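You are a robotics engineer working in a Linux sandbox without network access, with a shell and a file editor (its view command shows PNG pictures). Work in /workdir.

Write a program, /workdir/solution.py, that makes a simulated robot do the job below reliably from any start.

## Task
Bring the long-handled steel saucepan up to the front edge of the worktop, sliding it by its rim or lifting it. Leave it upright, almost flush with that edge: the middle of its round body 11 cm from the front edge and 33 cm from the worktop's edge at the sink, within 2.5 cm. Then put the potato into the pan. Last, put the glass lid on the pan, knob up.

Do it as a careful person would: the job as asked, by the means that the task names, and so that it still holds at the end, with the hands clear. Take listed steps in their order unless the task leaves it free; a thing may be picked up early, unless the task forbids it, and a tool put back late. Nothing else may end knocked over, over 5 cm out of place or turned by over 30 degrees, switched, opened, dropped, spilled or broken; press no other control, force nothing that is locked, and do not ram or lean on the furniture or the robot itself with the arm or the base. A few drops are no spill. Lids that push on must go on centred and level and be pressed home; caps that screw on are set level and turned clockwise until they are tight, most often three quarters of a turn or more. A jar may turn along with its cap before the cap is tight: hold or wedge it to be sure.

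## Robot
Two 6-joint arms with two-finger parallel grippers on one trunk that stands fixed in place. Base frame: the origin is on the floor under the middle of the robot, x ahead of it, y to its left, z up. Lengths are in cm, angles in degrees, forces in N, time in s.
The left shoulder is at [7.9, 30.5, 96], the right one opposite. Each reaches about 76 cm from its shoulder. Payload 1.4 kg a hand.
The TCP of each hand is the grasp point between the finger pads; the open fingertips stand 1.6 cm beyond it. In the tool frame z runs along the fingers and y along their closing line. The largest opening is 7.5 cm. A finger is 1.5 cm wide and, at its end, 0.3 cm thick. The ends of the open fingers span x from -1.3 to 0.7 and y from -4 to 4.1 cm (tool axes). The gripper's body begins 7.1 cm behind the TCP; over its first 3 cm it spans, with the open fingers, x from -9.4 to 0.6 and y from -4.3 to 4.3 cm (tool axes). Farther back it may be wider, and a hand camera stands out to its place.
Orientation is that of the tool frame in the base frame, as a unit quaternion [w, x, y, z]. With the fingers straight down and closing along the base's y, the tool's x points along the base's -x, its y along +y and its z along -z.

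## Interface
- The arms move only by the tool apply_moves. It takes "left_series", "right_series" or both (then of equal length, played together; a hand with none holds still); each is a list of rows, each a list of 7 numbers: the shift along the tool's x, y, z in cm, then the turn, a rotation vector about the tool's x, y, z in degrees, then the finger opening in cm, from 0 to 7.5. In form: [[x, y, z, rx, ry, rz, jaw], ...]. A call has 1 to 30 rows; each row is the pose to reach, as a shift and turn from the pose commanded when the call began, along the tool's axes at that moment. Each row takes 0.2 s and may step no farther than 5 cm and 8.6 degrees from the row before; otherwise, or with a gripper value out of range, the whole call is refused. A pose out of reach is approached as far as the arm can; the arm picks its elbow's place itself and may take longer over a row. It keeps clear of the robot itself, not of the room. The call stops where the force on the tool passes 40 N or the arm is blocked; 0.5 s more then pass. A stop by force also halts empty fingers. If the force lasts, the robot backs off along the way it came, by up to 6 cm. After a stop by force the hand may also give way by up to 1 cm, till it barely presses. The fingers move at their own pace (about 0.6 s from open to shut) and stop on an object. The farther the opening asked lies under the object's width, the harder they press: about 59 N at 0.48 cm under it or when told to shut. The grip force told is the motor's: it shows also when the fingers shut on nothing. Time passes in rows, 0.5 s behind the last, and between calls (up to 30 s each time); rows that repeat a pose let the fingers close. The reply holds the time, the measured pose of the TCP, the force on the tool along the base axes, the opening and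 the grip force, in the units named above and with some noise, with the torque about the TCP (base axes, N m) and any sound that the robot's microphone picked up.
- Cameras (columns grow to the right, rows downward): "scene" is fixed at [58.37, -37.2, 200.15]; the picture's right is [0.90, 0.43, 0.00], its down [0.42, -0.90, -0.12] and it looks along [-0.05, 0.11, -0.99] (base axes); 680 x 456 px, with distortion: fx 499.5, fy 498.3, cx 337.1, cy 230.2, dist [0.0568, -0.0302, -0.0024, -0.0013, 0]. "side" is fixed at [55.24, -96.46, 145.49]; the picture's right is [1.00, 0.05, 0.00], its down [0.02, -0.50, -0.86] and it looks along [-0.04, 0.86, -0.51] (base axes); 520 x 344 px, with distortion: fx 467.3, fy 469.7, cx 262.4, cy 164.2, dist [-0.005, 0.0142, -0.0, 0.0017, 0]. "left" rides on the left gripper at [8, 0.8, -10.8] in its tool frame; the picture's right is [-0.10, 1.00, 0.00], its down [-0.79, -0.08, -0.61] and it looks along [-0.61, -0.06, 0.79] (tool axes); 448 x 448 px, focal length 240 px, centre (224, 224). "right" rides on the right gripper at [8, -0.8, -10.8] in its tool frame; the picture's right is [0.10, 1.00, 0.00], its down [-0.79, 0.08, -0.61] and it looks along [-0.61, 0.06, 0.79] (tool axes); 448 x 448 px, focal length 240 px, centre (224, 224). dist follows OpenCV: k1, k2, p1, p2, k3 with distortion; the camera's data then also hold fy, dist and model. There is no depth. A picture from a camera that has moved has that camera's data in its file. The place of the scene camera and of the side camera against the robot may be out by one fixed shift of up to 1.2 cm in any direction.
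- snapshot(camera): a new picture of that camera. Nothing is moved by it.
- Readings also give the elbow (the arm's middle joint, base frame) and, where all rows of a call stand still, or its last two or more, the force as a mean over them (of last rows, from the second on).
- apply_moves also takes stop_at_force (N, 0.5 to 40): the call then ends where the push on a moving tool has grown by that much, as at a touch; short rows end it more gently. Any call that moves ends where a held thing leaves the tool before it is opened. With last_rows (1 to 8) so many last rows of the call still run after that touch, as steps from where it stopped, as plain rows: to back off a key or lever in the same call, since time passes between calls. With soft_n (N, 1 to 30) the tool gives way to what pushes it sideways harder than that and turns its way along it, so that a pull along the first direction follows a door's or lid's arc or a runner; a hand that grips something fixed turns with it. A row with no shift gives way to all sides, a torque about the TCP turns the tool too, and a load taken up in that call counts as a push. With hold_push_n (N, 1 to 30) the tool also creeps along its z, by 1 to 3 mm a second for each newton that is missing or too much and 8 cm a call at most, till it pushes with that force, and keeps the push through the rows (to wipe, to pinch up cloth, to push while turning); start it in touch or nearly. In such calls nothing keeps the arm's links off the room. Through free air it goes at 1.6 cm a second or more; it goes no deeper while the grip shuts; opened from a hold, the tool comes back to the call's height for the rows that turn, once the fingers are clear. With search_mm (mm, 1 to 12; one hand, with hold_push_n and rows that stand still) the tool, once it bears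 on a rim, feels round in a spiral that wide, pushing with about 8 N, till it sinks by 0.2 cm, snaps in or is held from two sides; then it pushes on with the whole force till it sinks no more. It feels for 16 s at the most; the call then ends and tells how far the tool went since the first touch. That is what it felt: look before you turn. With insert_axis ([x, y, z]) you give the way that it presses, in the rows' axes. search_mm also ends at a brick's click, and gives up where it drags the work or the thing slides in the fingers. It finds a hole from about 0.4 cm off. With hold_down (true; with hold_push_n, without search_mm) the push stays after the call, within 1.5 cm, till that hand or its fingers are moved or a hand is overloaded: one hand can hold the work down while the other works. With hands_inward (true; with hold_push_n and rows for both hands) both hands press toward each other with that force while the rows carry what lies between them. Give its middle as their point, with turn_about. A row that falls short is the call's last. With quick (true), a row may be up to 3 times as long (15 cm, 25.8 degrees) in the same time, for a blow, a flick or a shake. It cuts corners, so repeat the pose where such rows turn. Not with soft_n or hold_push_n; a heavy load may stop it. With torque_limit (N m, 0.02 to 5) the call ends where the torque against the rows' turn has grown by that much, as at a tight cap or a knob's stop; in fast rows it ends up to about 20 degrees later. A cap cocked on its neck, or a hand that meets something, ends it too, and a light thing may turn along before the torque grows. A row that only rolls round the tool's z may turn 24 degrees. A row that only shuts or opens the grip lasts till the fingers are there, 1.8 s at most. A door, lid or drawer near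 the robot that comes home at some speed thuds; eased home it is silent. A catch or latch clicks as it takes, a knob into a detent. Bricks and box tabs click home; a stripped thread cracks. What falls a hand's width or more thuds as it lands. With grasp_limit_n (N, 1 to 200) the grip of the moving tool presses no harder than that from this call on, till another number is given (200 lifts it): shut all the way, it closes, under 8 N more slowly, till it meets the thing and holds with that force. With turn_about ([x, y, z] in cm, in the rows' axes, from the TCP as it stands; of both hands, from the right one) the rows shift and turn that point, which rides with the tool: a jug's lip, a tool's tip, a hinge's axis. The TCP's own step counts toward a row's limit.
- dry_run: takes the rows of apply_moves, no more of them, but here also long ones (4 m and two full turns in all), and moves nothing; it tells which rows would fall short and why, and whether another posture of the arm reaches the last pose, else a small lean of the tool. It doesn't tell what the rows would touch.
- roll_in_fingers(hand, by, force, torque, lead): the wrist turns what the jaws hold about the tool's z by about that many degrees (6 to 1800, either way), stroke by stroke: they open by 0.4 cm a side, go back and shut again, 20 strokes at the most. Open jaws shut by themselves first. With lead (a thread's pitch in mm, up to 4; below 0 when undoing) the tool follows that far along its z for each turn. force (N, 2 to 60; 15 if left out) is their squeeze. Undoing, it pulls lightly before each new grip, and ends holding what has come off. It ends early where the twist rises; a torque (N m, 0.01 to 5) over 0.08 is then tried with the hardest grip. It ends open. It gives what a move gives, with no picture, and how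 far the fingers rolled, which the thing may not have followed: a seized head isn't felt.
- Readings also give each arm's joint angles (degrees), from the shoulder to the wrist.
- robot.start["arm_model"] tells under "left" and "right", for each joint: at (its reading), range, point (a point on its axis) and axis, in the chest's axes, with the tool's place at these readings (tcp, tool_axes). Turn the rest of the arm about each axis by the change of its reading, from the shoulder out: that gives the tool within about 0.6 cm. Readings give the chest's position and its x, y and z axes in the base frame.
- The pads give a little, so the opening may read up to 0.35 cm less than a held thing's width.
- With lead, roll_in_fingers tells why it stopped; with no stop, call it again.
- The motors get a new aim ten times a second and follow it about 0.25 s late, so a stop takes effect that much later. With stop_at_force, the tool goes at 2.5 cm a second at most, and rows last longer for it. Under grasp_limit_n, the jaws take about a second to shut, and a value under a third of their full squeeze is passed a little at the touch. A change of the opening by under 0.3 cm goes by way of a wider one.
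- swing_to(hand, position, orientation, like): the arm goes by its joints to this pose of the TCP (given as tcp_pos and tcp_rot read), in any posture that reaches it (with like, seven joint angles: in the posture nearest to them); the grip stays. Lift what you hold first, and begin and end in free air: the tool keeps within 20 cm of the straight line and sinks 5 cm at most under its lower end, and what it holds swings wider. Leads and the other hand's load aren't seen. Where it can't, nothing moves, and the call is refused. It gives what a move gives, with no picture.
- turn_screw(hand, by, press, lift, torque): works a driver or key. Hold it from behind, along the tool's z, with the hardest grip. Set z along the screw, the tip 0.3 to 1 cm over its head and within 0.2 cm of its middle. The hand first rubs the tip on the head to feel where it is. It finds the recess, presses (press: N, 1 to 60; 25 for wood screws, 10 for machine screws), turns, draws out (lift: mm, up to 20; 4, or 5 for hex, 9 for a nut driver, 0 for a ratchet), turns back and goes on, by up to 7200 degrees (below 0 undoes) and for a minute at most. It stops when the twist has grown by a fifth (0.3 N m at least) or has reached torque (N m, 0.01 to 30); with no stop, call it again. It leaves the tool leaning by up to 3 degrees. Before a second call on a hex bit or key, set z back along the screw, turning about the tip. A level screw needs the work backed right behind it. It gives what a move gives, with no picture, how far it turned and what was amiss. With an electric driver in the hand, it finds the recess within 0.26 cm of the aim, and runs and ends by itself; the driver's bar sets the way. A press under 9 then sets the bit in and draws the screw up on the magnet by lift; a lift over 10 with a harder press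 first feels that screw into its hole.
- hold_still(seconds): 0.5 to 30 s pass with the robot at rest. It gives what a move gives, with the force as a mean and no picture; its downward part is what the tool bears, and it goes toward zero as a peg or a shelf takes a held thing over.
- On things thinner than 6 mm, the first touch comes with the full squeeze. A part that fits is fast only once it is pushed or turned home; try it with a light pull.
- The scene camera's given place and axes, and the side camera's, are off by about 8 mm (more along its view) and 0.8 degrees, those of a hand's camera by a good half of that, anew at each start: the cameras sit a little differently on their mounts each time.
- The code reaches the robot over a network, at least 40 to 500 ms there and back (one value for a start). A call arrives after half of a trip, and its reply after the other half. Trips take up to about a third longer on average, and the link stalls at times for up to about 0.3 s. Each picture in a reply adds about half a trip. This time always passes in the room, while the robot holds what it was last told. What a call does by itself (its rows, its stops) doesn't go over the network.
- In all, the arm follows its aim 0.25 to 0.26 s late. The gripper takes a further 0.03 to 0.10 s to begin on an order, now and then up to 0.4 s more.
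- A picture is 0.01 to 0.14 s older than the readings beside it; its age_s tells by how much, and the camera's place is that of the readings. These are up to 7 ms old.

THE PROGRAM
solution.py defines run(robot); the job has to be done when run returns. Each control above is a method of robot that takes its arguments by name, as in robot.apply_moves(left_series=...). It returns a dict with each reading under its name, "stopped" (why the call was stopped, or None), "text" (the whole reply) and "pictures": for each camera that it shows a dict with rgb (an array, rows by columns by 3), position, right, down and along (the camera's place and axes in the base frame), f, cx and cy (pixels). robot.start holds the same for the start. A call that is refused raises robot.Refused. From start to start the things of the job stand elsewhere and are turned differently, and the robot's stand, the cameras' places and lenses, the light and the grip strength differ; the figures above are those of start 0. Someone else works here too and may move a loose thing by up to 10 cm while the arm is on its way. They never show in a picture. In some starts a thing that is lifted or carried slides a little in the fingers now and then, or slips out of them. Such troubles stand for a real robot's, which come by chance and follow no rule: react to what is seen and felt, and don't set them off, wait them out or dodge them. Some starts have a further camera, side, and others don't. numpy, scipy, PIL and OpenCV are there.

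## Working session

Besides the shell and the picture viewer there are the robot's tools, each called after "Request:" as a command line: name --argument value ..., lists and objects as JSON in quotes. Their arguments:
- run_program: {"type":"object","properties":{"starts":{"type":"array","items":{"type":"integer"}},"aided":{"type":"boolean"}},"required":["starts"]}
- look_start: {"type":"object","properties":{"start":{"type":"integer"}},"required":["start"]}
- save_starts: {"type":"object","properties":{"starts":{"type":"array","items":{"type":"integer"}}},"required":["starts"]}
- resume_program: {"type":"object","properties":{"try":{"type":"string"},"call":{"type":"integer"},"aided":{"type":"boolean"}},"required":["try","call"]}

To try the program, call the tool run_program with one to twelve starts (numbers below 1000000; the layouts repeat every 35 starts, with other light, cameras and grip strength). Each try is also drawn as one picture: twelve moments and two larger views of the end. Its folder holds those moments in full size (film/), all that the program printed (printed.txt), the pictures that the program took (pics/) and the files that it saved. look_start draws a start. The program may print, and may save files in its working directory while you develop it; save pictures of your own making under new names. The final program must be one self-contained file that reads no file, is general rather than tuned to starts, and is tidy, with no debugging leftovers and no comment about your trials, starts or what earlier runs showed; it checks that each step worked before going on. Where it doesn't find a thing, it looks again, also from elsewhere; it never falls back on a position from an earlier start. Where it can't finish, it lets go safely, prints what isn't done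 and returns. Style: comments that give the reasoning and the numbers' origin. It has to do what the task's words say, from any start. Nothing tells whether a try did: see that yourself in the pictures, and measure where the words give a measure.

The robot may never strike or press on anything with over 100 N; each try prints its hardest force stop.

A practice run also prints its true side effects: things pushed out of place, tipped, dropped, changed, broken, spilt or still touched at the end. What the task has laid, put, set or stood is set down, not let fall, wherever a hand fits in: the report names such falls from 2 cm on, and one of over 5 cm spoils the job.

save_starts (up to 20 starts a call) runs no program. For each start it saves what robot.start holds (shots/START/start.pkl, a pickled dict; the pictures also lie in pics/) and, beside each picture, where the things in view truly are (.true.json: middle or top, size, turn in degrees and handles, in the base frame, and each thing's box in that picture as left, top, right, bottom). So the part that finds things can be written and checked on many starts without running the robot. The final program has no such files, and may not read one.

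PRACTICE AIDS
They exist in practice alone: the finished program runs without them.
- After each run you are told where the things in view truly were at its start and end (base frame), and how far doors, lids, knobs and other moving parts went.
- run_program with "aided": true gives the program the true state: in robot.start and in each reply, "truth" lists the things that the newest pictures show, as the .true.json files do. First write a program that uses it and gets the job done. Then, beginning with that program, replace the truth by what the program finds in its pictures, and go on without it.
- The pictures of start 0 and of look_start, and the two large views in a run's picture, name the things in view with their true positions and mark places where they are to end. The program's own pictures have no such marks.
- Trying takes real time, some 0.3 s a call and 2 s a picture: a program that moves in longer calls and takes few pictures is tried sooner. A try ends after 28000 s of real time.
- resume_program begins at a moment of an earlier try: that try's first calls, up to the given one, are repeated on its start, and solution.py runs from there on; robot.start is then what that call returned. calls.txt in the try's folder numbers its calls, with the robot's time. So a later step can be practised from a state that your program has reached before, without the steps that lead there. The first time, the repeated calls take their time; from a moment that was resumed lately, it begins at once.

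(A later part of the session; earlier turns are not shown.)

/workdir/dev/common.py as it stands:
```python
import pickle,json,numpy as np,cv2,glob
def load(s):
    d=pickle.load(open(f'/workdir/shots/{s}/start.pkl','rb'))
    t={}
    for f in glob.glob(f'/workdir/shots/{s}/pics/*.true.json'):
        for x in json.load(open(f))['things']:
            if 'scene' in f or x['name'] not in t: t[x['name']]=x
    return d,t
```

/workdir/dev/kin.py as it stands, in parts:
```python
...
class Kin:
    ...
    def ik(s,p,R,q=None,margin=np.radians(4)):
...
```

View /workdir/runs/003_start0/film.png

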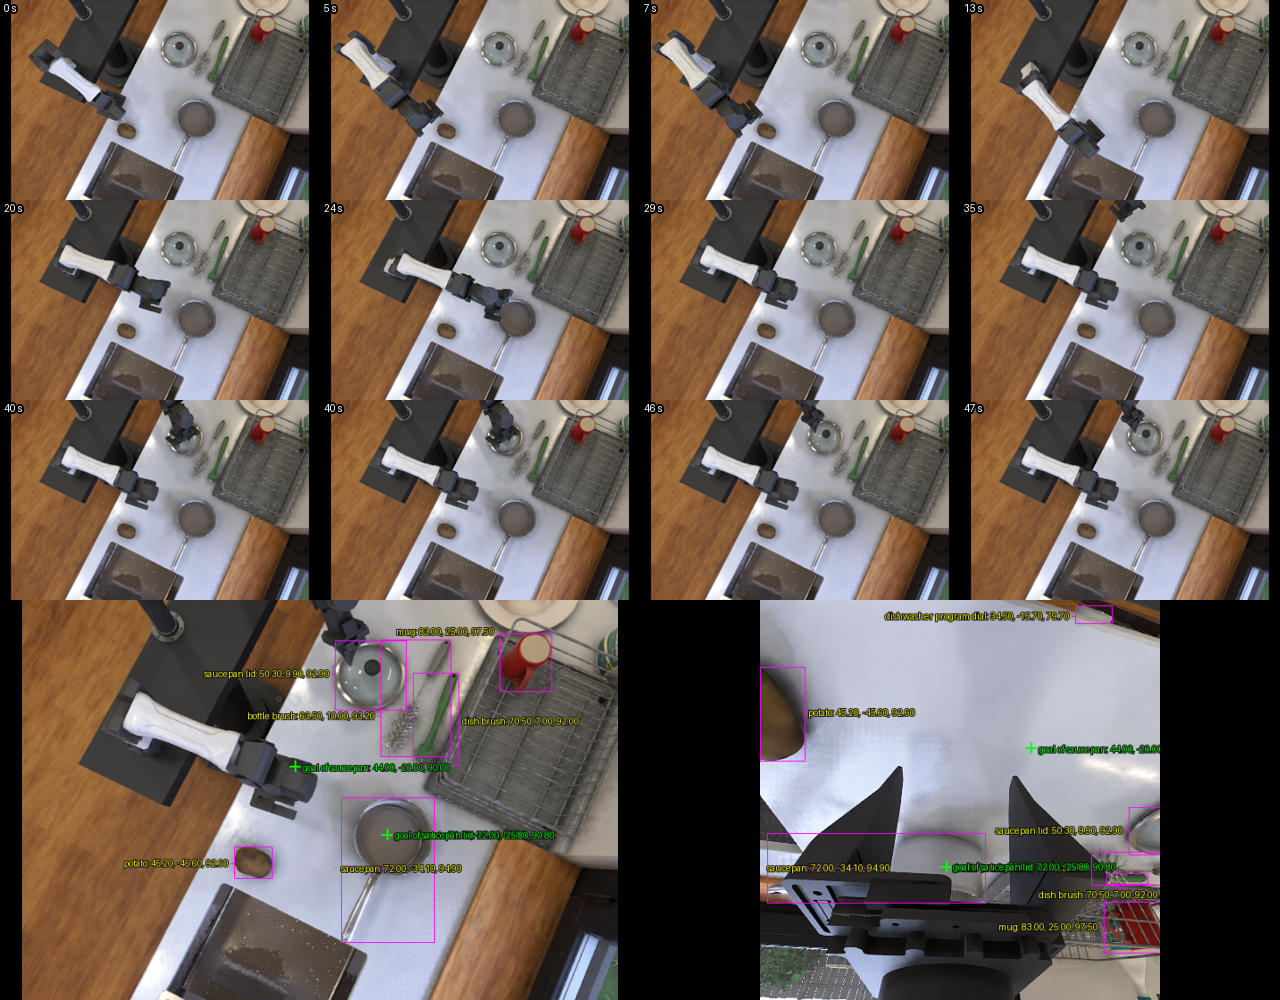

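```bash
cd /workdir && cat >> dev/common.py <<'E'
np.set_printoptions(precision=2,suppress=True,linewidth=200)
def proj(c,P):
    P=np.asarray(P,float)-c['position']; z=P@c['along']; x=P@c['right']/z; y=P@c['down']/z
    if 'dist' in c:
        k1,k2,p1,p2,k3=c['dist']; r=x*x+y*y; g=1+r*(k1+r*(k2+r*k3))
        x,y=x*g+2*p1*x*y+p2*(r+2*x*x),y*g+p1*(r+2*y*y)+2*p2*x*y
    uv=np.stack([c['f']*x+c['cx'],c.get('fy',c['f'])*y+c['cy']],-1); uv[z<1]=-1e4
    return uv
def ring(c,r,z,n=72):
    a=np.linspace(0,2*np.pi,n,endpoint=False); return np.c_[c[0]+r*np.cos(a),c[1]+r*np.sin(a),np.full(n,z)]
def dots(im,uv,col,k=1,r=1):
    for u,v in uv:
        if abs(u)<3000 and abs(v)<3000: cv2.circle(im,(int(round(u*k)),int(round(v*k))),r,col,-1)
def pan_c(t):
    a=np.radians(t['yaw']); return np.array(t['centre'][:2])-8.3*np.array([np.cos(a),np.sin(a)])
def sheet(ims,n,name):
    h=max(i.shape[0] for i in ims);w=max(i.shape[1] for i in ims)
    ims=[cv2.copyMakeBorder(i,0,h-i.shape[0],0,w-i.shape[1],0) for i in ims]
    while len(ims)%n: ims.append(ims[0]*0)
    cv2.imwrite(name,np.vstack([np.hstack(ims[i:i+n]) for i in range(0,len(ims),n)]))
E
cat > dev/v1.py <<'E'
from common import *
import sys
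L=pickle.load(open(sys.argv[1]+'/log.pkl','rb'));ims=[];T={}
for e in L:
    T.update({t['name']:t for t in e['st']['truth']})
    if e['cam'] in('scene','side'): continue
    c=e['pic'];im=c['rgb'][:,:,::-1].copy()
    if 'saucepan' in T: dots(im,proj(c,ring(pan_c(T['saucepan']),8.9,99.7)),(0,0,255))
    if 'saucepan lid' in T: l=T['saucepan lid']['centre'];dots(im,proj(c,ring(l,9,90.8)),(0,255,0));dots(im,proj(c,ring(l,2,95.8,12)),(0,255,0))
    if 'potato' in T: dots(im,proj(c,[T['potato']['centre']]),(255,0,0),r=3)
    ims.append(im)
sheet(ims,4,'/workdir/dev/o.png')
E
cd dev && python3 v1.py ../runs/003_start0
```

```text
(no output)
```

View /workdir/dev/o.png

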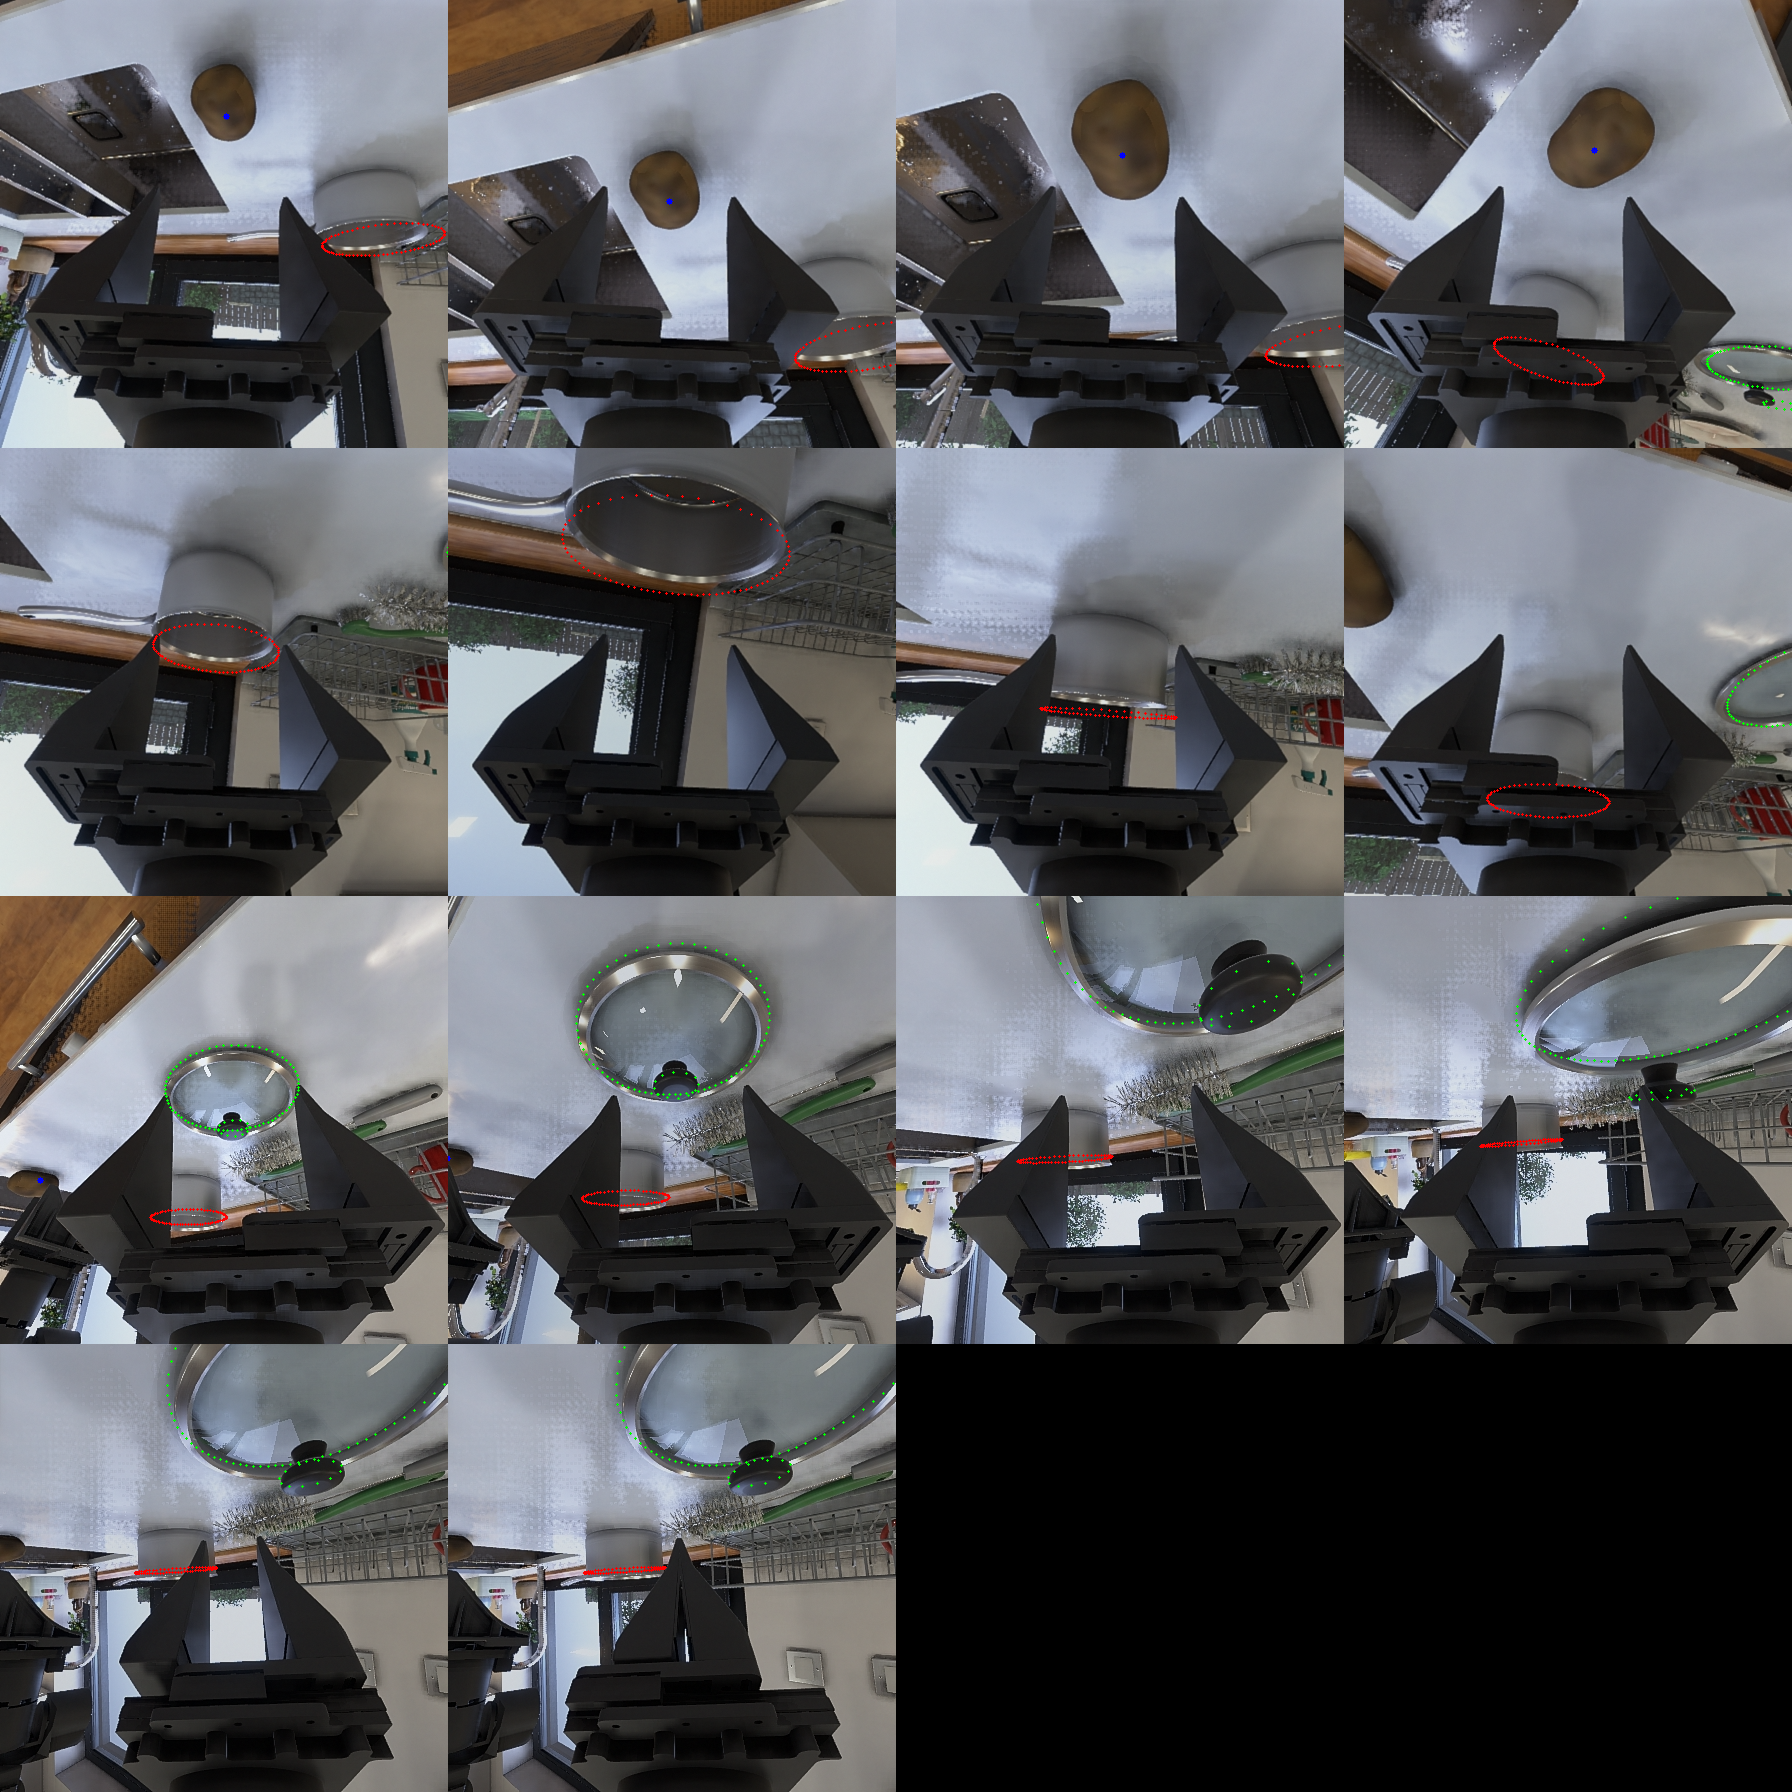

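```bash
cd /workdir/dev && cat > t2.py <<'E'
from common import *
L=pickle.load(open('../runs/003_start0/log.pkl','rb'))
H=[e for e in L if e['cam'] not in('scene','side')]
def cr(im,u,v,s,flip=True,n=600):
    M=np.array([[s/n,0,u-s/2],[0,s/n,v-s/2]]); o=cv2.warpAffine(im[:,:,::-1],M,(n,n),flags=cv2.INTER_CUBIC|cv2.WARP_INVERSE_MAP)
    return o[::-1,::-1].copy() if flip else o
ims=[cr(H[5]['pic']['rgb'],225,100,260),cr(H[6]['pic']['rgb'],180,215,200),cr(H[10]['pic']['rgb'],340,90,200)]
for s in (15,2,22):
    d,t=load(s);c=d['pictures']['side']
    if s!=2: u,v=proj(c,[t['saucepan lid']['centre']])[0];ims.append(cr(c['rgb'],u,v,110,False))
    else: u,v=proj(c,[t['saucepan']['centre']])[0];ims.append(cr(c['rgb'],u,v,240,False))
sheet(ims,3,'o.png')
E
python3 t2.py
```

```text
(no output)
```

View /workdir/dev/o.png

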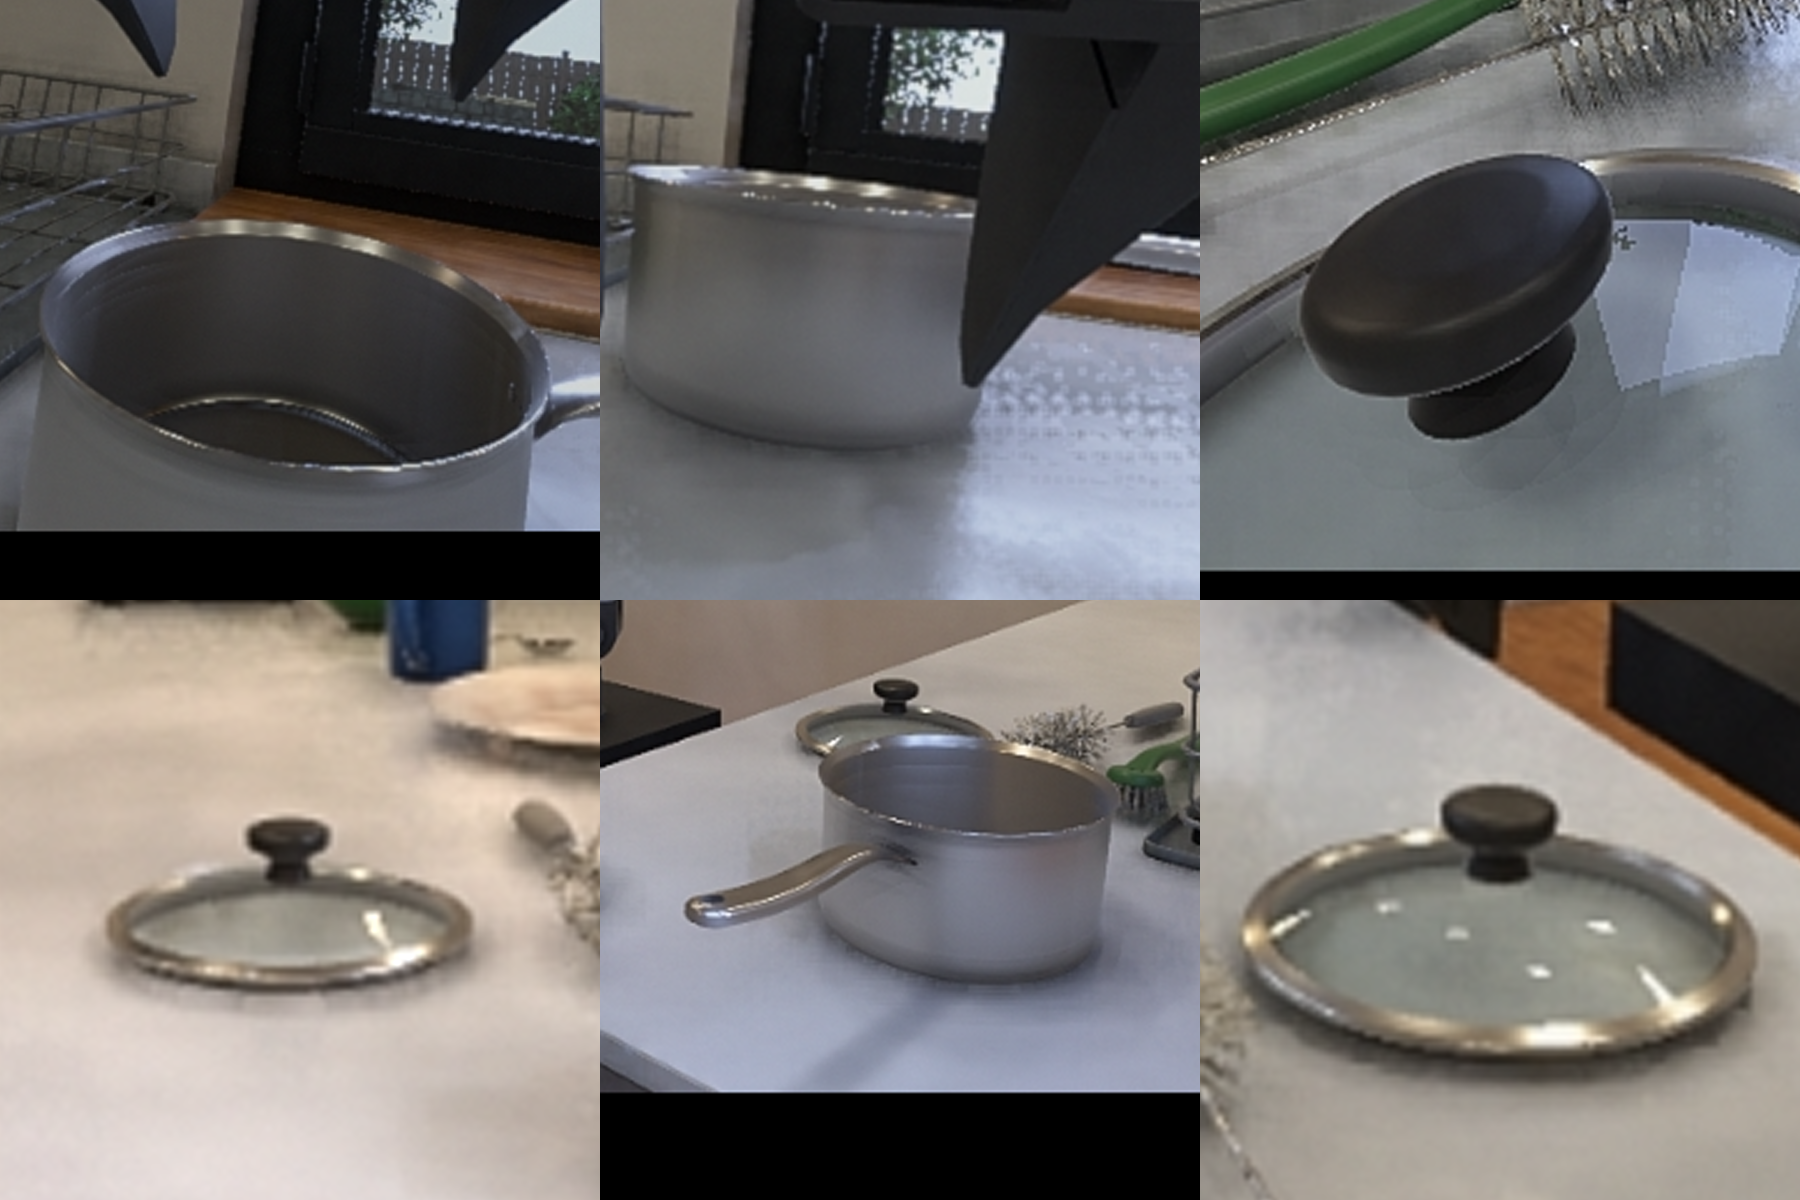

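```bash
cd /workdir/dev && cat > a_base.py <<'E'
import itertools
import numpy as np, cv2, pickle
from scipy.spatial.transform import Rotation as Rot
np.set_printoptions(precision=2,suppress=True,linewidth=200)
TOP=90.; PAN_R=8.9; WALL_R=8.4; RIM_Z=TOP+9.7; FLOOR_Z=TOP+.8; HANDLE_END=25.5; LID_R=9.; KNOB_Z=5.2
UP=np.array([0,0,1.])
def unit(a): return np.array([np.cos(np.radians(a)),np.sin(np.radians(a)),0.])
def bearing(v): return np.degrees(np.arctan2(v[1],v[0]))
def wrap(a): return (a+180)%360-180
def at(p,z): return np.array([p[0],p[1],z],float)
def turn(v): return Rot.from_rotvec(v,degrees=True).as_matrix()
def tool(az,tilt,roll=0): return Rot.from_euler('ZYZ',[az,180-tilt,-roll],degrees=True).as_matrix()
def to_segment(P,a,b):
    t=np.clip((P-a)@(b-a)/max((b-a)@(b-a),1e-9),0,1); return np.linalg.norm(P-a-np.multiply.outer(t,b-a),axis=-1)
def hand_balls(jaw):
    h=jaw/2
    half=[(-.3,h+.2,1.,.6),(-.6,h+.4,-1,.8),(-.4,h+.9,-3.5,1),(-2.2,h+.7,-3.5,1),(-.4,h+1.8,-6.2,1),(-4,h+1.5,-6.2,1),
      (-.9,2.8,-8.6,1.5),(-4.4,2.8,-8.6,1.5),(-7.9,2.8,-8.6,1.5)]
    mid=[(-.9,0,-8.6,1.5),(-7.9,0,-8.6,1.5),(-4.4,0,-13,3.5),(-4.4,0,-18,4.5),(2,0,-11.5,1),(4.5,0,-11.2,1.2),(8.3,0,-11.2,2.4)]
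    return np.array(half+[(x,-y,z,r) for x,y,z,r in half]+mid)
def clearance(p,R,jaw,pan=None,handle=None,potato=None,lid=None,skip_wall=False):
    B=hand_balls(jaw);P=p+B[:,:3]@R.T; g=[np.where(B[:,2]<-5,P[:,2]-TOP,99)]
    if pan is not None:
        w=np.hypot(np.linalg.norm(P[:,:2]-pan[:2],axis=1)-8.55,np.maximum(P[:,2]-RIM_Z+.3,0))-.35
        g.append(np.where(B[:,2]>-5,99,w) if skip_wall else w)
        g.append(to_segment(P,at(pan,RIM_Z-1.6)+9*unit(handle),at(pan,RIM_Z-.8)+24.5*unit(handle))-1.2)
    if potato is not None: g.append(np.hypot(np.maximum(np.linalg.norm(P[:,:2]-potato[:2],axis=1)-1.9,0),P[:,2]-potato[2])-2.7)
    if lid is not None:
        r=np.linalg.norm(P[:,:2]-lid[:2],axis=1)
        g.append(np.hypot(np.maximum(r-9,0),np.maximum(P[:,2]-lid[2]-2.5,0))); g.append(np.hypot(np.maximum(r-2,0),np.maximum(P[:,2]-lid[2]-5.8,0)))
    return (np.min(g,axis=0)-B[:,3]).min()
class Arm:
    def __init__(s,robot,side,state):
        s.robot=robot;s.side=side;s.state=state;s.jaw=7.5
        m=robot.start['arm_model'][side] if 'arm_model' in robot.start else pickle.load(open('/workdir/shots/0/start.pkl','rb'))['arm_model'][side]
        chest=np.array(robot.start['chest position']); pt=np.array(m['point'])+chest; ax=np.array(m['axis'])
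        tcp=np.array(m['tcp'])+chest;R=np.array(m['tool_axes']).T
        wrist=pt[6]+ax[6]*((pt[5]-pt[6])@ax[6])
        s.base=at(pt[0],pt[1][2]); s.out=np.linalg.norm(pt[1]-s.base); s.wrist=R.T@(wrist-tcp)
        s.links=np.linalg.norm([pt[3]-pt[1],pt[4]-pt[3],wrist-pt[4]],axis=1)
        used=[1,3,4,5,6]
        s.limits=np.array(m['range'])[used]-(np.array(m['at'])[used]-s.angles(tcp,R))[:,None]
        s.limits[3:]-=s.limits[3:].mean(axis=1,keepdims=True)
        s.limits[1,0]=20
    def angles(s,p,R):
        w=p+R@s.wrist-s.base; fw=unit(bearing(w)); n=np.array([-fw[1],fw[0],0]); z=R[:,2]
        pitch=np.arctan2(z@fw,z[2])%(2*np.pi); a,b,c=s.links
        r=w@fw-s.out-c*np.sin(pitch); h=w[2]-c*np.cos(pitch)
        elbow=np.arccos(np.clip((r*r+h*h-a*a-b*b)/(2*a*b),-1,1))
        sh=np.arctan2(r,h)-np.arctan2(b*np.sin(elbow),a+b*np.cos(elbow))
        k=fw*np.cos(pitch)-UP*np.sin(pitch)
        return np.degrees([sh,elbow,pitch-sh-elbow,np.arcsin(np.clip(z@n,-1,1)),np.arctan2(R[:,1]@k,R[:,0]@k)])
    def slack(s,p,R):
        q=s.angles(p,R); return min((q-s.limits[:,0]).min(),(s.limits[:,1]-q).min())
    def leaned(s,p,R):
        n=unit(bearing(p-s.base)-90)
        for a in range(0,80,3):
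            Q=turn(n*a)@R
            if s.slack(p,Q)>4: return Q
        return R
    def read(s,k): return s.state[s.side+'_'+k]
    @property
    def p(s): return np.array(s.read('tcp_pos'))
    @property
    def R(s): return Rot.from_quat(s.read('tcp_rot'),scalar_first=True).as_matrix()
    def play(s,rows,**kw):
        rep=s.robot.apply_moves(**{s.side+'_series':[[float(v) for v in r] for r in rows]},**kw); s.state.update(rep); return rep
    def move(s,p,R=None,step=3.,**kw):
        p0,R0=s.p,s.R; R=R0 if R is None else R
        d=R0.T@(p-p0); w=Rot.from_matrix(R0.T@R).as_rotvec(degrees=True)
        n=min(30,max(1,int(np.ceil(max(np.linalg.norm(d)/step,np.linalg.norm(w)/min(7,step*3))))))
        rep=s.play([[*(d*i/n),*(w*i/n),s.jaw] for i in range(1,n+1)],**kw)
        print(' ',s.side,'t',rep['time'],'to',p,'err',s.p-p,Rot.from_matrix(s.R@R.T).as_rotvec(degrees=True),'F',s.read('wrist_force'),'w',s.read('gripper_width'),rep['stopped'] or '',[l for l in rep['text'].split('\n') if 'sound' in l or 'heard' in l] or '')
        return rep['stopped']
    def settle(s,p,R,step=3.):
        s.move(p,R,step)
        for i in range(2):
            if np.linalg.norm(s.p-p)<.15: break
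            s.move(p,R)
    def fingers(s,w,**kw):
        s.jaw=w; rep=s.play([[0]*6+[w]]*4,**kw); print(' ',s.side,'fingers',w,s.read('gripper_width'),s.read('grip_force'),s.p,s.read('wrist_force'),rep['stopped'])
        return s.read('gripper_width')
    def travel(s,p,R,z=107.):
        for q,Q in ((at(s.p,max(z,s.p[2])),s.R),(at(p,max(z,p[2])),R)):
            if np.linalg.norm(q-s.p)>1 and np.linalg.norm(q-p)>1: s.move(q,s.leaned(q,Q))
        s.settle(p,R)
    def park(s,z=107.):
        az=55 if s.side=='left' else -55
        s.travel(at(s.base+30*unit(az),z),tool(az,35),z)
def plan_slide(arms,pan,handle,goal,potato,lid):
    best=None
    for arm in arms:
        az=bearing(pan-arm.base)
        for side,off,tilt in itertools.product((1,-1),range(0,91,10),range(20,66,5)):
            phi=az+side*(90+off); R=tool(az+side*off,tilt); r=WALL_R*unit(phi); z=RIM_Z-1.6
            p=at(pan,z)+r
            s0=min(arm.slack(p,R),arm.slack(p+4*UP,R)+5)
            if s0<5: continue
            c0=clearance(p,R,5,pan,handle,potato,lid,True)
            if c0<.5: continue
            for end in range(-90,1,15):
                t=wrap(end-handle); s1=s0;c=c0
                for f in (1,.33,.67):
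                    Z=turn(UP*t*f); m=at(pan+(goal-pan)*f,z)
                    s1=min(s1,arm.slack(m+Z@r,Z@R),arm.slack(m+Z@r+4*UP,Z@R)+5)
                    if s1<5:break
                    c=min(c,clearance(m+Z@r,Z@R,5,None,None,potato,lid))
                if s1<5 or c<.5: continue
                free=to_segment(potato[:2],goal[:2],(goal+HANDLE_END*unit(end))[:2])
                score=min(s1,20)*.3+min(c,2.5)*3+min(free,15)-.1*tilt-.04*abs(t)-.03*abs(off-30)
                if best is None or score>best[0]: best=(score,arm,r,R,t,dict(side=side,off=off,tilt=tilt,s=s1,c=c,free=free))
    return best
def plan_potato(arms,potato,yaw,pan,handle,lid):
    best=None
    for arm in arms:
        picks=[];puts=[]
        for flip,tilt,lean in itertools.product((0,180),range(-30,41,5),range(-20,21,5)):
            R=tool(yaw+flip,tilt)@turn([lean,0,0]); s=min(arm.slack(potato,R),arm.slack(potato-5.5*R[:,2],R)+3)
            if s<6: continue
            c=min(clearance(potato-d*R[:,2],R,7.5,pan,handle,None,lid) for d in (0,5))
            picks.append((.2*min(s,15)+3*min(c,2)-.06*abs(tilt)-.2*abs(lean),R,(flip,tilt,lean,s,c)))
        az=bearing(pan-arm.base)
        for tilt,roll,back in itertools.product(range(0,41,5),range(-60,61,30),(0,1,2)):
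            R=tool(az,tilt,roll);p=at(pan,FLOOR_Z+2.7)-back*unit(az); s=arm.slack(p+UP,R)
            if s<4: continue
            c=min(clearance(p+UP*d,arm.leaned(p+UP*d,R),7.5,pan,handle,None,lid) for d in (0,3))
            puts.append((.2*min(s,12)+5*min(c,1.5)-.05*tilt-.2*np.degrees(abs(R[2,1]))-.3*back-.003*abs(roll),p,R,(tilt,roll,back,s,c)))
        if picks and puts:
            a=max(picks,key=lambda x:x[0]);b=max(puts,key=lambda x:x[0])
            if best is None or a[0]+b[0]>best[0]: best=(a[0]+b[0],arm,a[1],b[1],b[2],np.array(a[2]),np.array(b[3]))
    return best
def plan_lid(arms,knob,dest,high,pan,handle):
    best=None
    for arm,tilt in itertools.product(arms,range(20,61,5)):
        ends=[]
        for k in (knob,dest):
            opts=[]
            for off in range(-60,61,15):
                R=tool(bearing(k-arm.base)+off,tilt); s=min(arm.slack(k,R),arm.slack(at(k,high),R))
                if s>5:
                    c=clearance(k,R,7,pan,handle); opts.append((.3*min(s,15)+3*min(c,2.5)-.01*abs(off),R,(off,s,c)))
            if opts: ends.append(max(opts,key=lambda x:x[0]))
        if len(ends)==2:
            sc=ends[0][0]+ends[1][0]-.15*tilt
            if best is None or sc>best[0]: best=(sc,arm,ends[0][1],ends[1][1],tilt,np.array(ends[0][2]),np.array(ends[1][2]))
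    return best
E
cat > t3.py <<'E'
from common import *; from a_base import *
import kin,time
class Rb: pass
for s in range(35):
    d,t=load(s); r=Rb(); r.start=d; arms=[Arm(r,h,dict(d)) for h in('left','right')]
    if s==0:
        k=kin.Kin(d,'right');p=np.array([50,-10,100.]);R=kin.tool(50,40,20);print(np.abs(R-tool(50,40,20)).max(),np.degrees(k.ik(p,R)),arms[1].angles(p,R),arms[1].limits,arms[0].limits,arms[1].links,arms[1].wrist)
    goal=at(np.array(t['bottle brush']['centre'])+[-19.5,-30,0],90); pan=at(pan_c(t['saucepan']),90);pot=np.array(t['potato']['centre']);lid=at(t['saucepan lid']['centre'],90)
    if np.linalg.norm(lid-goal)<21: lid=goal+(lid-goal)*22/np.linalg.norm(lid-goal)
    t0=time.time();b=plan_slide(arms,pan,-90,goal,pot,lid);t1=time.time()-t0
    c=plan_potato(arms,pot,t['potato']['yaw'],goal,-90+b[4],lid); e=plan_lid(arms,lid+5.4*UP,at(goal,104.3),106.5,goal,-90+b[4])
    print(s,'%.1f'%t1,b[1].side[0],b[4],np.array(list(b[5].values())).round(1),'|',c and (c[1].side[0],*c[5].round(1).tolist(),'/',*c[6].round(1).tolist()),'|',e[1].side[0],e[4],e[5].round(1),e[6].round(1))
E
python3 t3.py
```

```text
4.440892098500626e-16 [ 21.81  20.62  81.69  41.18  72.32 -42.32] [20.66 67.84 55.02 17.68 42.33] [[ -88.02  117.98]
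 [  20.    161.24]
 [ -74.22  101.78]
 [ -88.     88.  ]
 [-118.    118.  ]] [[ -88.    118.  ]
 [  20.    161.24]
 [ -74.24  101.76]
 [ -88.     88.  ]
 [-118.    118.  ]] [26.4  25.23  7.4 ] [ -4.4   -0.01 -16.63]
0 0.1 r 45 [ 1.  30.  60.  24.4  1.6 17.3] | ('r', 180.0, 15.0, 0.0, 21.3, 7.7, '/', 5.0, 0.0, 1.0, 16.6, 1.5) | r 50 [ 0.  25.9  3.8] [ 0.  54.6  5.1]
1 0.2 r 60 [ 1.  20.  50.  25.   2.5 17.8] | ('r', 180.0, 15.0, 0.0, 21.3, 7.7, '/', 5.0, 0.0, 1.0, 10.5, 1.5) | l 50 [ 0.  52.4  3.8] [ 0.  25.1  5.1]
2 0.2 l 45 [-1.  30.  55.  26.3  2.  14.8] | ('l', 0.0, 30.0, 0.0, 15.1, 5.7, '/', 5.0, 0.0, 1.0, 20.0, 1.5) | l 25 [ 0.  16.8  6.5] [ 0.  18.1  5.4]
3 0.1 r 30 [ 1.  30.  60.  21.8  1.6 16.2] | ('r', 180.0, 15.0, 0.0, 17.8, 7.7, '/', 10.0, 0.0, 1.0, 7.4, 1.4) | l 55 [ 0.  56.9  2.6] [ 0.  20.7  4.3]
4 0.1 r 45 [ 1.  30.  60.  16.9  1.6 14.1] | ('r', 0.0, 25.0, 0.0, 18.6, 6.8, '/', 15.0, 0.0, 1.0, 16.2, 1.2) | l 35 [ 0.  29.1  7.4] [ 0.  17.9  5.4]
5 0.1 r 30 [ 1.  30.  55.  16.6  2.  16.6] | ('r', 0.0, 5.0, 0.0, 15.7, 7.5, '/', 15.0, 0.0, 1.0, 16.2, 1.2) | l 35 [ 0.  30.7  7.4] [ 0.  18.   5.4]
6 0.1 r 45 [ 1.  30.  55.  15.7  2.  16.8] | ('r', 180.0, 10.0, 0.0, 17.6, 7.8, '/', 5.0, 0.0, 1.0, 14.4, 1.5) | l 55 [ 0.  54.9  2.6] [ 0.  19.8  4.3]
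7 0.1 r 60 [ 1.  30.  55.  18.2  2.  16.9] | ('r', 0.0, 0.0, 10.0, 14.1, 6.7, '/', 10.0, 0.0, 1.0, 14.3, 1.4) | l 40 [ 0.  30.5  6.2] [ 0.  15.4  5.5]Traceback (most recent call last):
  File "/workdir/dev/t3.py", line 11, in <module>
    c=plan_potato(arms,pot,t['potato']['yaw'],goal,-90+b[4],lid); e=plan_lid(arms,lid+5.4*UP,at(goal,104.3),106.5,goal,-90+b[4])
                                                       ~^^^
TypeError: 'NoneType' object is not subscriptable
```

```bash
cd /workdir/dev && sed -i 's/range(20,66,5)):/range(20,76,5)):/' a_base.py && python3 t3.py | tail -n +18
```

```text
8 0.1 r 45 [ 1.  30.  70.  19.2  0.6 16.1] | ('r', 180.0, 20.0, 0.0, 24.5, 7.6, '/', 30.0, 0.0, 1.0, 15.3, 0.5) | l 40 [ 0.  27.6  6.2] [ 0.  24.7  5.5]
9 0.2 r 30 [ 1.  30.  50.  14.3  2.5 16.4] | ('r', 180.0, 0.0, 0.0, 11.7, 7.8, '/', 15.0, 0.0, 1.0, 16.2, 1.2) | l 35 [ 0.  29.8  7.4] [ 0.  18.   5.4]
10 0.2 r 60 [ 1.  20.  50.  19.7  2.5 19.6] | ('r', 0.0, 15.0, 0.0, 15.7, 5.8, '/', 5.0, 0.0, 1.0, 20.1, 1.5) | r 45 [ 0.  15.   2.6] [ 0.  46.3  5.5]
11 0.1 r 45 [ 1.  30.  55.  17.3  2.  16.7] | ('r', 180.0, -5.0, 5.0, 14.5, 4.6, '/', 15.0, 0.0, 1.0, 6.5, 1.2) | l 50 [ 0.  52.   3.8] [ 0.  23.9  5.1]
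12 0.2 r 45 [ 1.  30.  50.  23.9  2.5 16.8] | ('r', 0.0, -15.0, 0.0, 14.7, 6.6, '/', 5.0, 0.0, 1.0, 10.4, 1.5) | l 50 [ 0.  52.8  3.8] [ 0.  25.   5.1]
13 0.3 r 45 [ 1.  30.  55.  13.6  2.  14.6] | ('r', 180.0, -15.0, 0.0, 13.8, 5.8, '/', 15.0, 0.0, 1.0, 16.1, 1.2) | l 35 [ 0.  27.9  6.8] [ 0.  17.9  5.4]
14 0.3 l 60 [-1.  30.  50.  28.6  2.5 18. ] | ('l', 180.0, 25.0, 0.0, 14.4, 6.8, '/', 5.0, 0.0, 1.0, 22.4, 1.5) | l 30 [ 0.  21.6  7.3] [ 0.  25.4  5.4]
15 0.3 r 30 [ 1.  30.  50.  28.2  2.5 18.1] | ('r', 180.0, 10.0, 0.0, 17.4, 7.8, '/', 5.0, 0.0, 1.0, 16.6, 1.5) | r 50 [ 0.  21.2  3.8] [ 0.  54.7  5.1]
16 0.2 r 45 [ 1.  30.  55.  20.2  2.  17.5] | ('r', 180.0, 10.0, 0.0, 20.0, 7.8, '/', 15.0, 0.0, 1.0, 16.1, 1.2) | l 35 [ 0.  29.1  6.1] [ 0.  18.   5.4]
17 0.2 r 30 [ 1.  30.  50.  15.2  2.5 16.5] | ('r', 0.0, 0.0, 0.0, 13.9, 7.1, '/', 10.0, 0.0, 1.0, 14.3, 1.4) | l 40 [ 0.  37.3  6.2] [ 0.  15.4  5.5]
18 0.1 r 60 [-1.  30.  65.  25.9  1.1 17.4] | ('r', 180.0, 15.0, 0.0, 16.6, 6.5, '/', 10.0, 0.0, 1.0, 14.2, 1.4) | r 55 [ 0.  10.2  2.6] [ 0.  63.3  4.3]
19 0.1 r 60 [ 1.  30.  55.  14.3  2.  18.5] | ('r', 180.0, 15.0, 0.0, 14.3, 7.7, '/', 15.0, 0.0, 1.0, 16.2, 1.2) | l 35 [ 0.  30.1  7.4] [ 0.  18.1  5.4]
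20 0.2 r 45 [ 1.  30.  55.  17.4  2.  16.1] | ('r', 0.0, 15.0, 0.0, 14.4, 7.7, '/', 15.0, 0.0, 1.0, 16.1, 1.2) | l 35 [ 0.  30.6  7.4] [ 0.  18.1  5.4]
21 0.1 r 45 [ 1.  30.  65.  23.9  1.1 19.2] | ('r', 180.0, 15.0, 0.0, 20.9, 7.7, '/', 30.0, 0.0, 1.0, 15.3, 0.5) | l 40 [ 0.  31.8  6.2] [ 0.  24.7  5.5]
22 0.2 r 60 [ 1.  20.  55.  22.1  2.  20.2] | ('r', 0.0, 20.0, 0.0, 21.9, 7.6, '/', 5.0, 0.0, 1.0, 14.3, 1.5) | r 50 [-15.   14.7   3.8] [ 0.  55.   5.1]
23 0.2 r 30 [ 1.  30.  50.  17.   2.5 18. ] | ('r', 0.0, 0.0, 0.0, 11.5, 7.8, '/', 5.0, 0.0, 1.0, 16.6, 1.5) | r 50 [ 0.  22.6  3.8] [ 0.  54.7  5.1]
24 0.3 r 60 [ 1.  20.  50.  22.8  2.5 20.1] | ('r', 180.0, 20.0, 0.0, 16.7, 7.6, '/', 5.0, 0.0, 1.0, 20.1, 1.5) | r 45 [ 0.  15.   2.6] [ 0.  46.3  5.5]
25 0.3 r 45 [ 1.  30.  45.  27.1  3.  19.9] | ('r', 180.0, 10.0, 0.0, 15.4, 7.8, '/', 5.0, 0.0, 1.0, 14.4, 1.5) | l 55 [ 0.  58.7  2.6] [ 0.  19.8  4.3]
26 0.2 r 60 [ 1.  30.  55.  19.   2.  20.7] | ('r', 0.0, 0.0, -10.0, 13.6, 6.7, '/', 5.0, 0.0, 1.0, 14.4, 1.5) | l 55 [ 0.  55.   2.6] [ 0.  19.8  4.3]
27 0.3 l 45 [-1.  30.  50.  27.8  2.5 19.6] | ('l', 0.0, 40.0, 0.0, 17.0, 3.4, '/', 5.0, 0.0, 1.0, 20.1, 1.5) | l 25 [ 0.  15.2  9.6] [ 0.  18.1  5.4]
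28 0.4 l 30 [ 1.  30.  50.  21.2  2.5 15. ] | ('r', 0.0, 5.0, 0.0, 15.5, 5.6, '/', 15.0, 0.0, 1.0, 16.0, 1.2) | l 35 [ 0.  30.6  7.4] [ 0.  18.   5.4]
29 0.2 r 60 [ 1.  20.  55.  18.9  2.  18.7] | ('r', 0.0, 0.0, -5.0, 11.0, 6.7, '/', 15.0, 0.0, 1.0, 16.0, 1.2) | l 35 [ 0.  29.1  7.4] [ 0.  17.9  5.4]
30 0.2 r 45 [ 1.  30.  60.  25.9  1.6 17.6] | ('r', 0.0, 0.0, 0.0, 10.7, 6.0, '/', 5.0, 0.0, 1.0, 10.5, 1.5) | l 50 [ 0.  54.3  3.8] [ 0.  25.2  5.1]
31 0.4 r 30 [ 1. 30. 55. 24.  2. 18.] | ('r', 180.0, 0.0, 0.0, 13.8, 7.8, '/', 15.0, 0.0, 1.0, 18.0, 1.2) | l 25 [ 0.  17.6  9.6] [ 0.  14.2  5.4]
32 0.3 r 30 [ 1.  30.  45.  24.7  3.  14.7] | ('r', 0.0, 10.0, 0.0, 14.5, 6.3, '/', 10.0, 0.0, 1.0, 7.2, 1.4) | l 55 [ 0.  43.4  2.6] [ 0.  20.5  4.3]
33 0.2 r 45 [ 1.  30.  55.  17.9  2.  19.4] | ('r', 0.0, 15.0, 0.0, 21.4, 7.7, '/', 15.0, 0.0, 1.0, 6.4, 1.2) | l 50 [ 0.  43.5  3.8] [ 0.  23.9  5.1]
34 0.2 r 45 [ 1.  30.  55.  19.1  2.  19.4] | ('r', 0.0, 10.0, 0.0, 18.3, 7.8, '/', 15.0, 0.0, 1.0, 16.1, 1.2) | l 35 [ 0.  29.1  7. ] [ 0.  17.9  5.4]
```

```bash
cd /workdir/dev && cat > e2.py <<'E'
def run(robot):
    st=dict(robot.start); arms=[Arm(robot,h,st) for h in('left','right')]; log=[]; T={}
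    def snap(cam,tag=''):
        if cam=='side' and 'side' not in robot.start['pictures']: return
        rep=robot.snapshot(camera=cam); T.update({t['name']:t for t in rep['truth']})
        log.append(dict(tag=tag,cam=cam,pic=rep['pictures'][cam],T=dict(T),st={k:v for k,v in st.items() if k not in('pictures','arm_model','truth')}))
    def things():
        t=T['saucepan']; return at(np.array(t['centre'])-8.3*unit(t['yaw']),TOP),t['yaw'],np.array(T['potato']['centre']),at(T['saucepan lid']['centre'],T['saucepan lid']['foot_top_z'][0])
    def show(n): print('TRUE',{k:v for k,v in T[n].items() if k not in('box',)})
    T.update({t['name']:t for t in robot.start['truth']})
    goal=at(np.array(T['bottle brush']['centre'])+[-19.5,-30,0],TOP); print('goal',goal)
    def carry_lid(dest,high,tag):
        for i in range(3):
            snap('scene','clear'); pan,h,pot,lid=things(); knob=lid+5.4*UP
            _,arm,R,Q,*info=plan_lid(arms,knob,dest,high,pan,h); print(info)
            arm.jaw=7.5
            f=unit(bearing(R[:,2]))
            arm.travel(knob-8*f+5*UP,R); snap(arm.side,'lid_far')
            arm.settle(knob-3*f+2.5*UP,R); snap(arm.side,'lid_near'); snap('scene','lid_near')
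            if np.linalg.norm(things()[3]-lid)<.5: break
            arm.park()
        arm.settle(knob,R,1.5); snap(arm.side,'lid_at'); arm.fingers(0); snap(arm.side,'lid_grip');show('saucepan lid')
        arm.move(at(knob,high),R,2); snap(arm.side,'lid_up');snap('scene','lid_up');show('saucepan lid')
        arm.settle(at(dest,high),Q,2); snap(arm.side,tag+'_over');snap('scene',tag+'_over');snap('side',tag+'_over');show('saucepan lid')
        arm.move(dest+.5*UP,Q,.5);snap('scene',tag+'_low');show('saucepan lid')
        arm.move(dest-.5*UP,Q,.5);snap(arm.side,tag+'_down');snap('scene',tag+'_down');show('saucepan lid')
        arm.fingers(7); arm.move(arm.p-3*unit(bearing(Q[:,2]))+3*UP);snap(arm.side,tag+'_left')
        arm.move(arm.p-6*unit(bearing(Q[:,2]))+2*UP);snap(arm.side,tag+'_left2'); arm.park(110); snap('scene','clear');snap('side','clear');show('saucepan lid');print(things()[0])
    try:
        for a in arms:
            a.move(at(a.p,max(a.p[2],100))); a.park()
        snap('scene','clear'); snap('side','clear')
        for a in arms:
            az=bearing(goal-a.base); p=at(a.base+min(np.linalg.norm((goal-a.base)[:2]),44)*unit(az),106); p[0]=max(p[0],goal[0]-7)
            a.travel(p,a.leaned(p,tool(bearing(p-a.base),10))); snap(a.side,'cal'); a.park()
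        pan,h,pot,lid=things()
        if np.linalg.norm(lid-goal)<21: carry_lid(at([lid[0],goal[1]+22],TOP+5.4),TOP+7.5,'aside')
        for i in range(3):
            snap('scene','clear'); pan,h,pot,lid=things()
            _,arm,r,R,t,info=plan_slide(arms,pan,h,goal,pot,lid); print(info,t)
            p=at(pan,RIM_Z-1.6)+r; az=bearing(pan-arm.base); v=at(pan,109)-14*unit(az)
            arm.travel(v,arm.leaned(v,tool(az,35))); snap(arm.side,'pan_far')
            arm.jaw=5; arm.settle(p+6*UP-2*unit(bearing(R[:,2])),R); snap(arm.side,'pan_near'); snap('scene','pan_near')
            if np.linalg.norm(things()[0]-pan)<.5: break
            arm.park()
        arm.settle(p,R,1.5); snap(arm.side,'pan_at'); arm.fingers(0,grasp_limit_n=30); snap(arm.side,'pan_grip');snap('scene','pan_grip');show('saucepan')
        for f in (.5,1):
            Z=turn(UP*t*f); arm.move(at(pan+(goal-pan)*f,p[2])+Z@r,Z@R,1.2); snap('scene','pan_slide');show('saucepan')
        arm.settle(at(goal,p[2])+Z@r,Z@R);snap('side','pan_end');snap(arm.side,'pan_end')
        arm.fingers(4); arm.move(arm.p+6*UP,step=2); arm.park(); snap('scene','clear');show('saucepan');print('pan off',things()[0]-goal)
        for i in range(3):
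            snap('scene','clear');pan,h,pot,lid=things()
            _,arm,R,q,Q,*info=plan_potato(arms,pot,T['potato']['yaw'],pan,h,lid); print(info)
            arm.jaw=7.5; arm.travel(pot-7*R[:,2],R,104); snap(arm.side,'pot_near');snap('scene','pot_near')
            if np.linalg.norm(things()[2]-pot)<.5: break
            arm.park()
        arm.settle(pot-4*R[:,2],R); snap(arm.side,'pot_near2')
        arm.settle(pot+.2*UP,R,1); snap(arm.side,'pot_at');show('potato'); arm.fingers(0,grasp_limit_n=40); snap(arm.side,'pot_grip');show('potato')
        v=at(pot,104.5); arm.move(v,arm.leaned(v,R),2); snap(arm.side,'pot_up');show('potato')
        v=at(q,104.5); arm.settle(v,arm.leaned(v,Q),2); snap(arm.side,'pot_over');snap('scene','pot_over');show('potato')
        v=q+4*UP; arm.move(v,arm.leaned(v,Q),1.5); arm.move(q+.3*UP,Q,1); snap(arm.side,'pot_down');snap('side','pot_down');show('potato')
        arm.fingers(7.5); arm.move(v,arm.leaned(v,Q),1.5); arm.park(); snap('scene','clear');show('potato');print('pan off',things()[0]-goal)
        carry_lid(at(things()[0],RIM_Z-.9+5.4),107,'lid')
    finally:
        pickle.dump(log,open('log.pkl','wb'))
E
cat a_base.py e2.py > ../solution.py
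```

```text
(no output)
```

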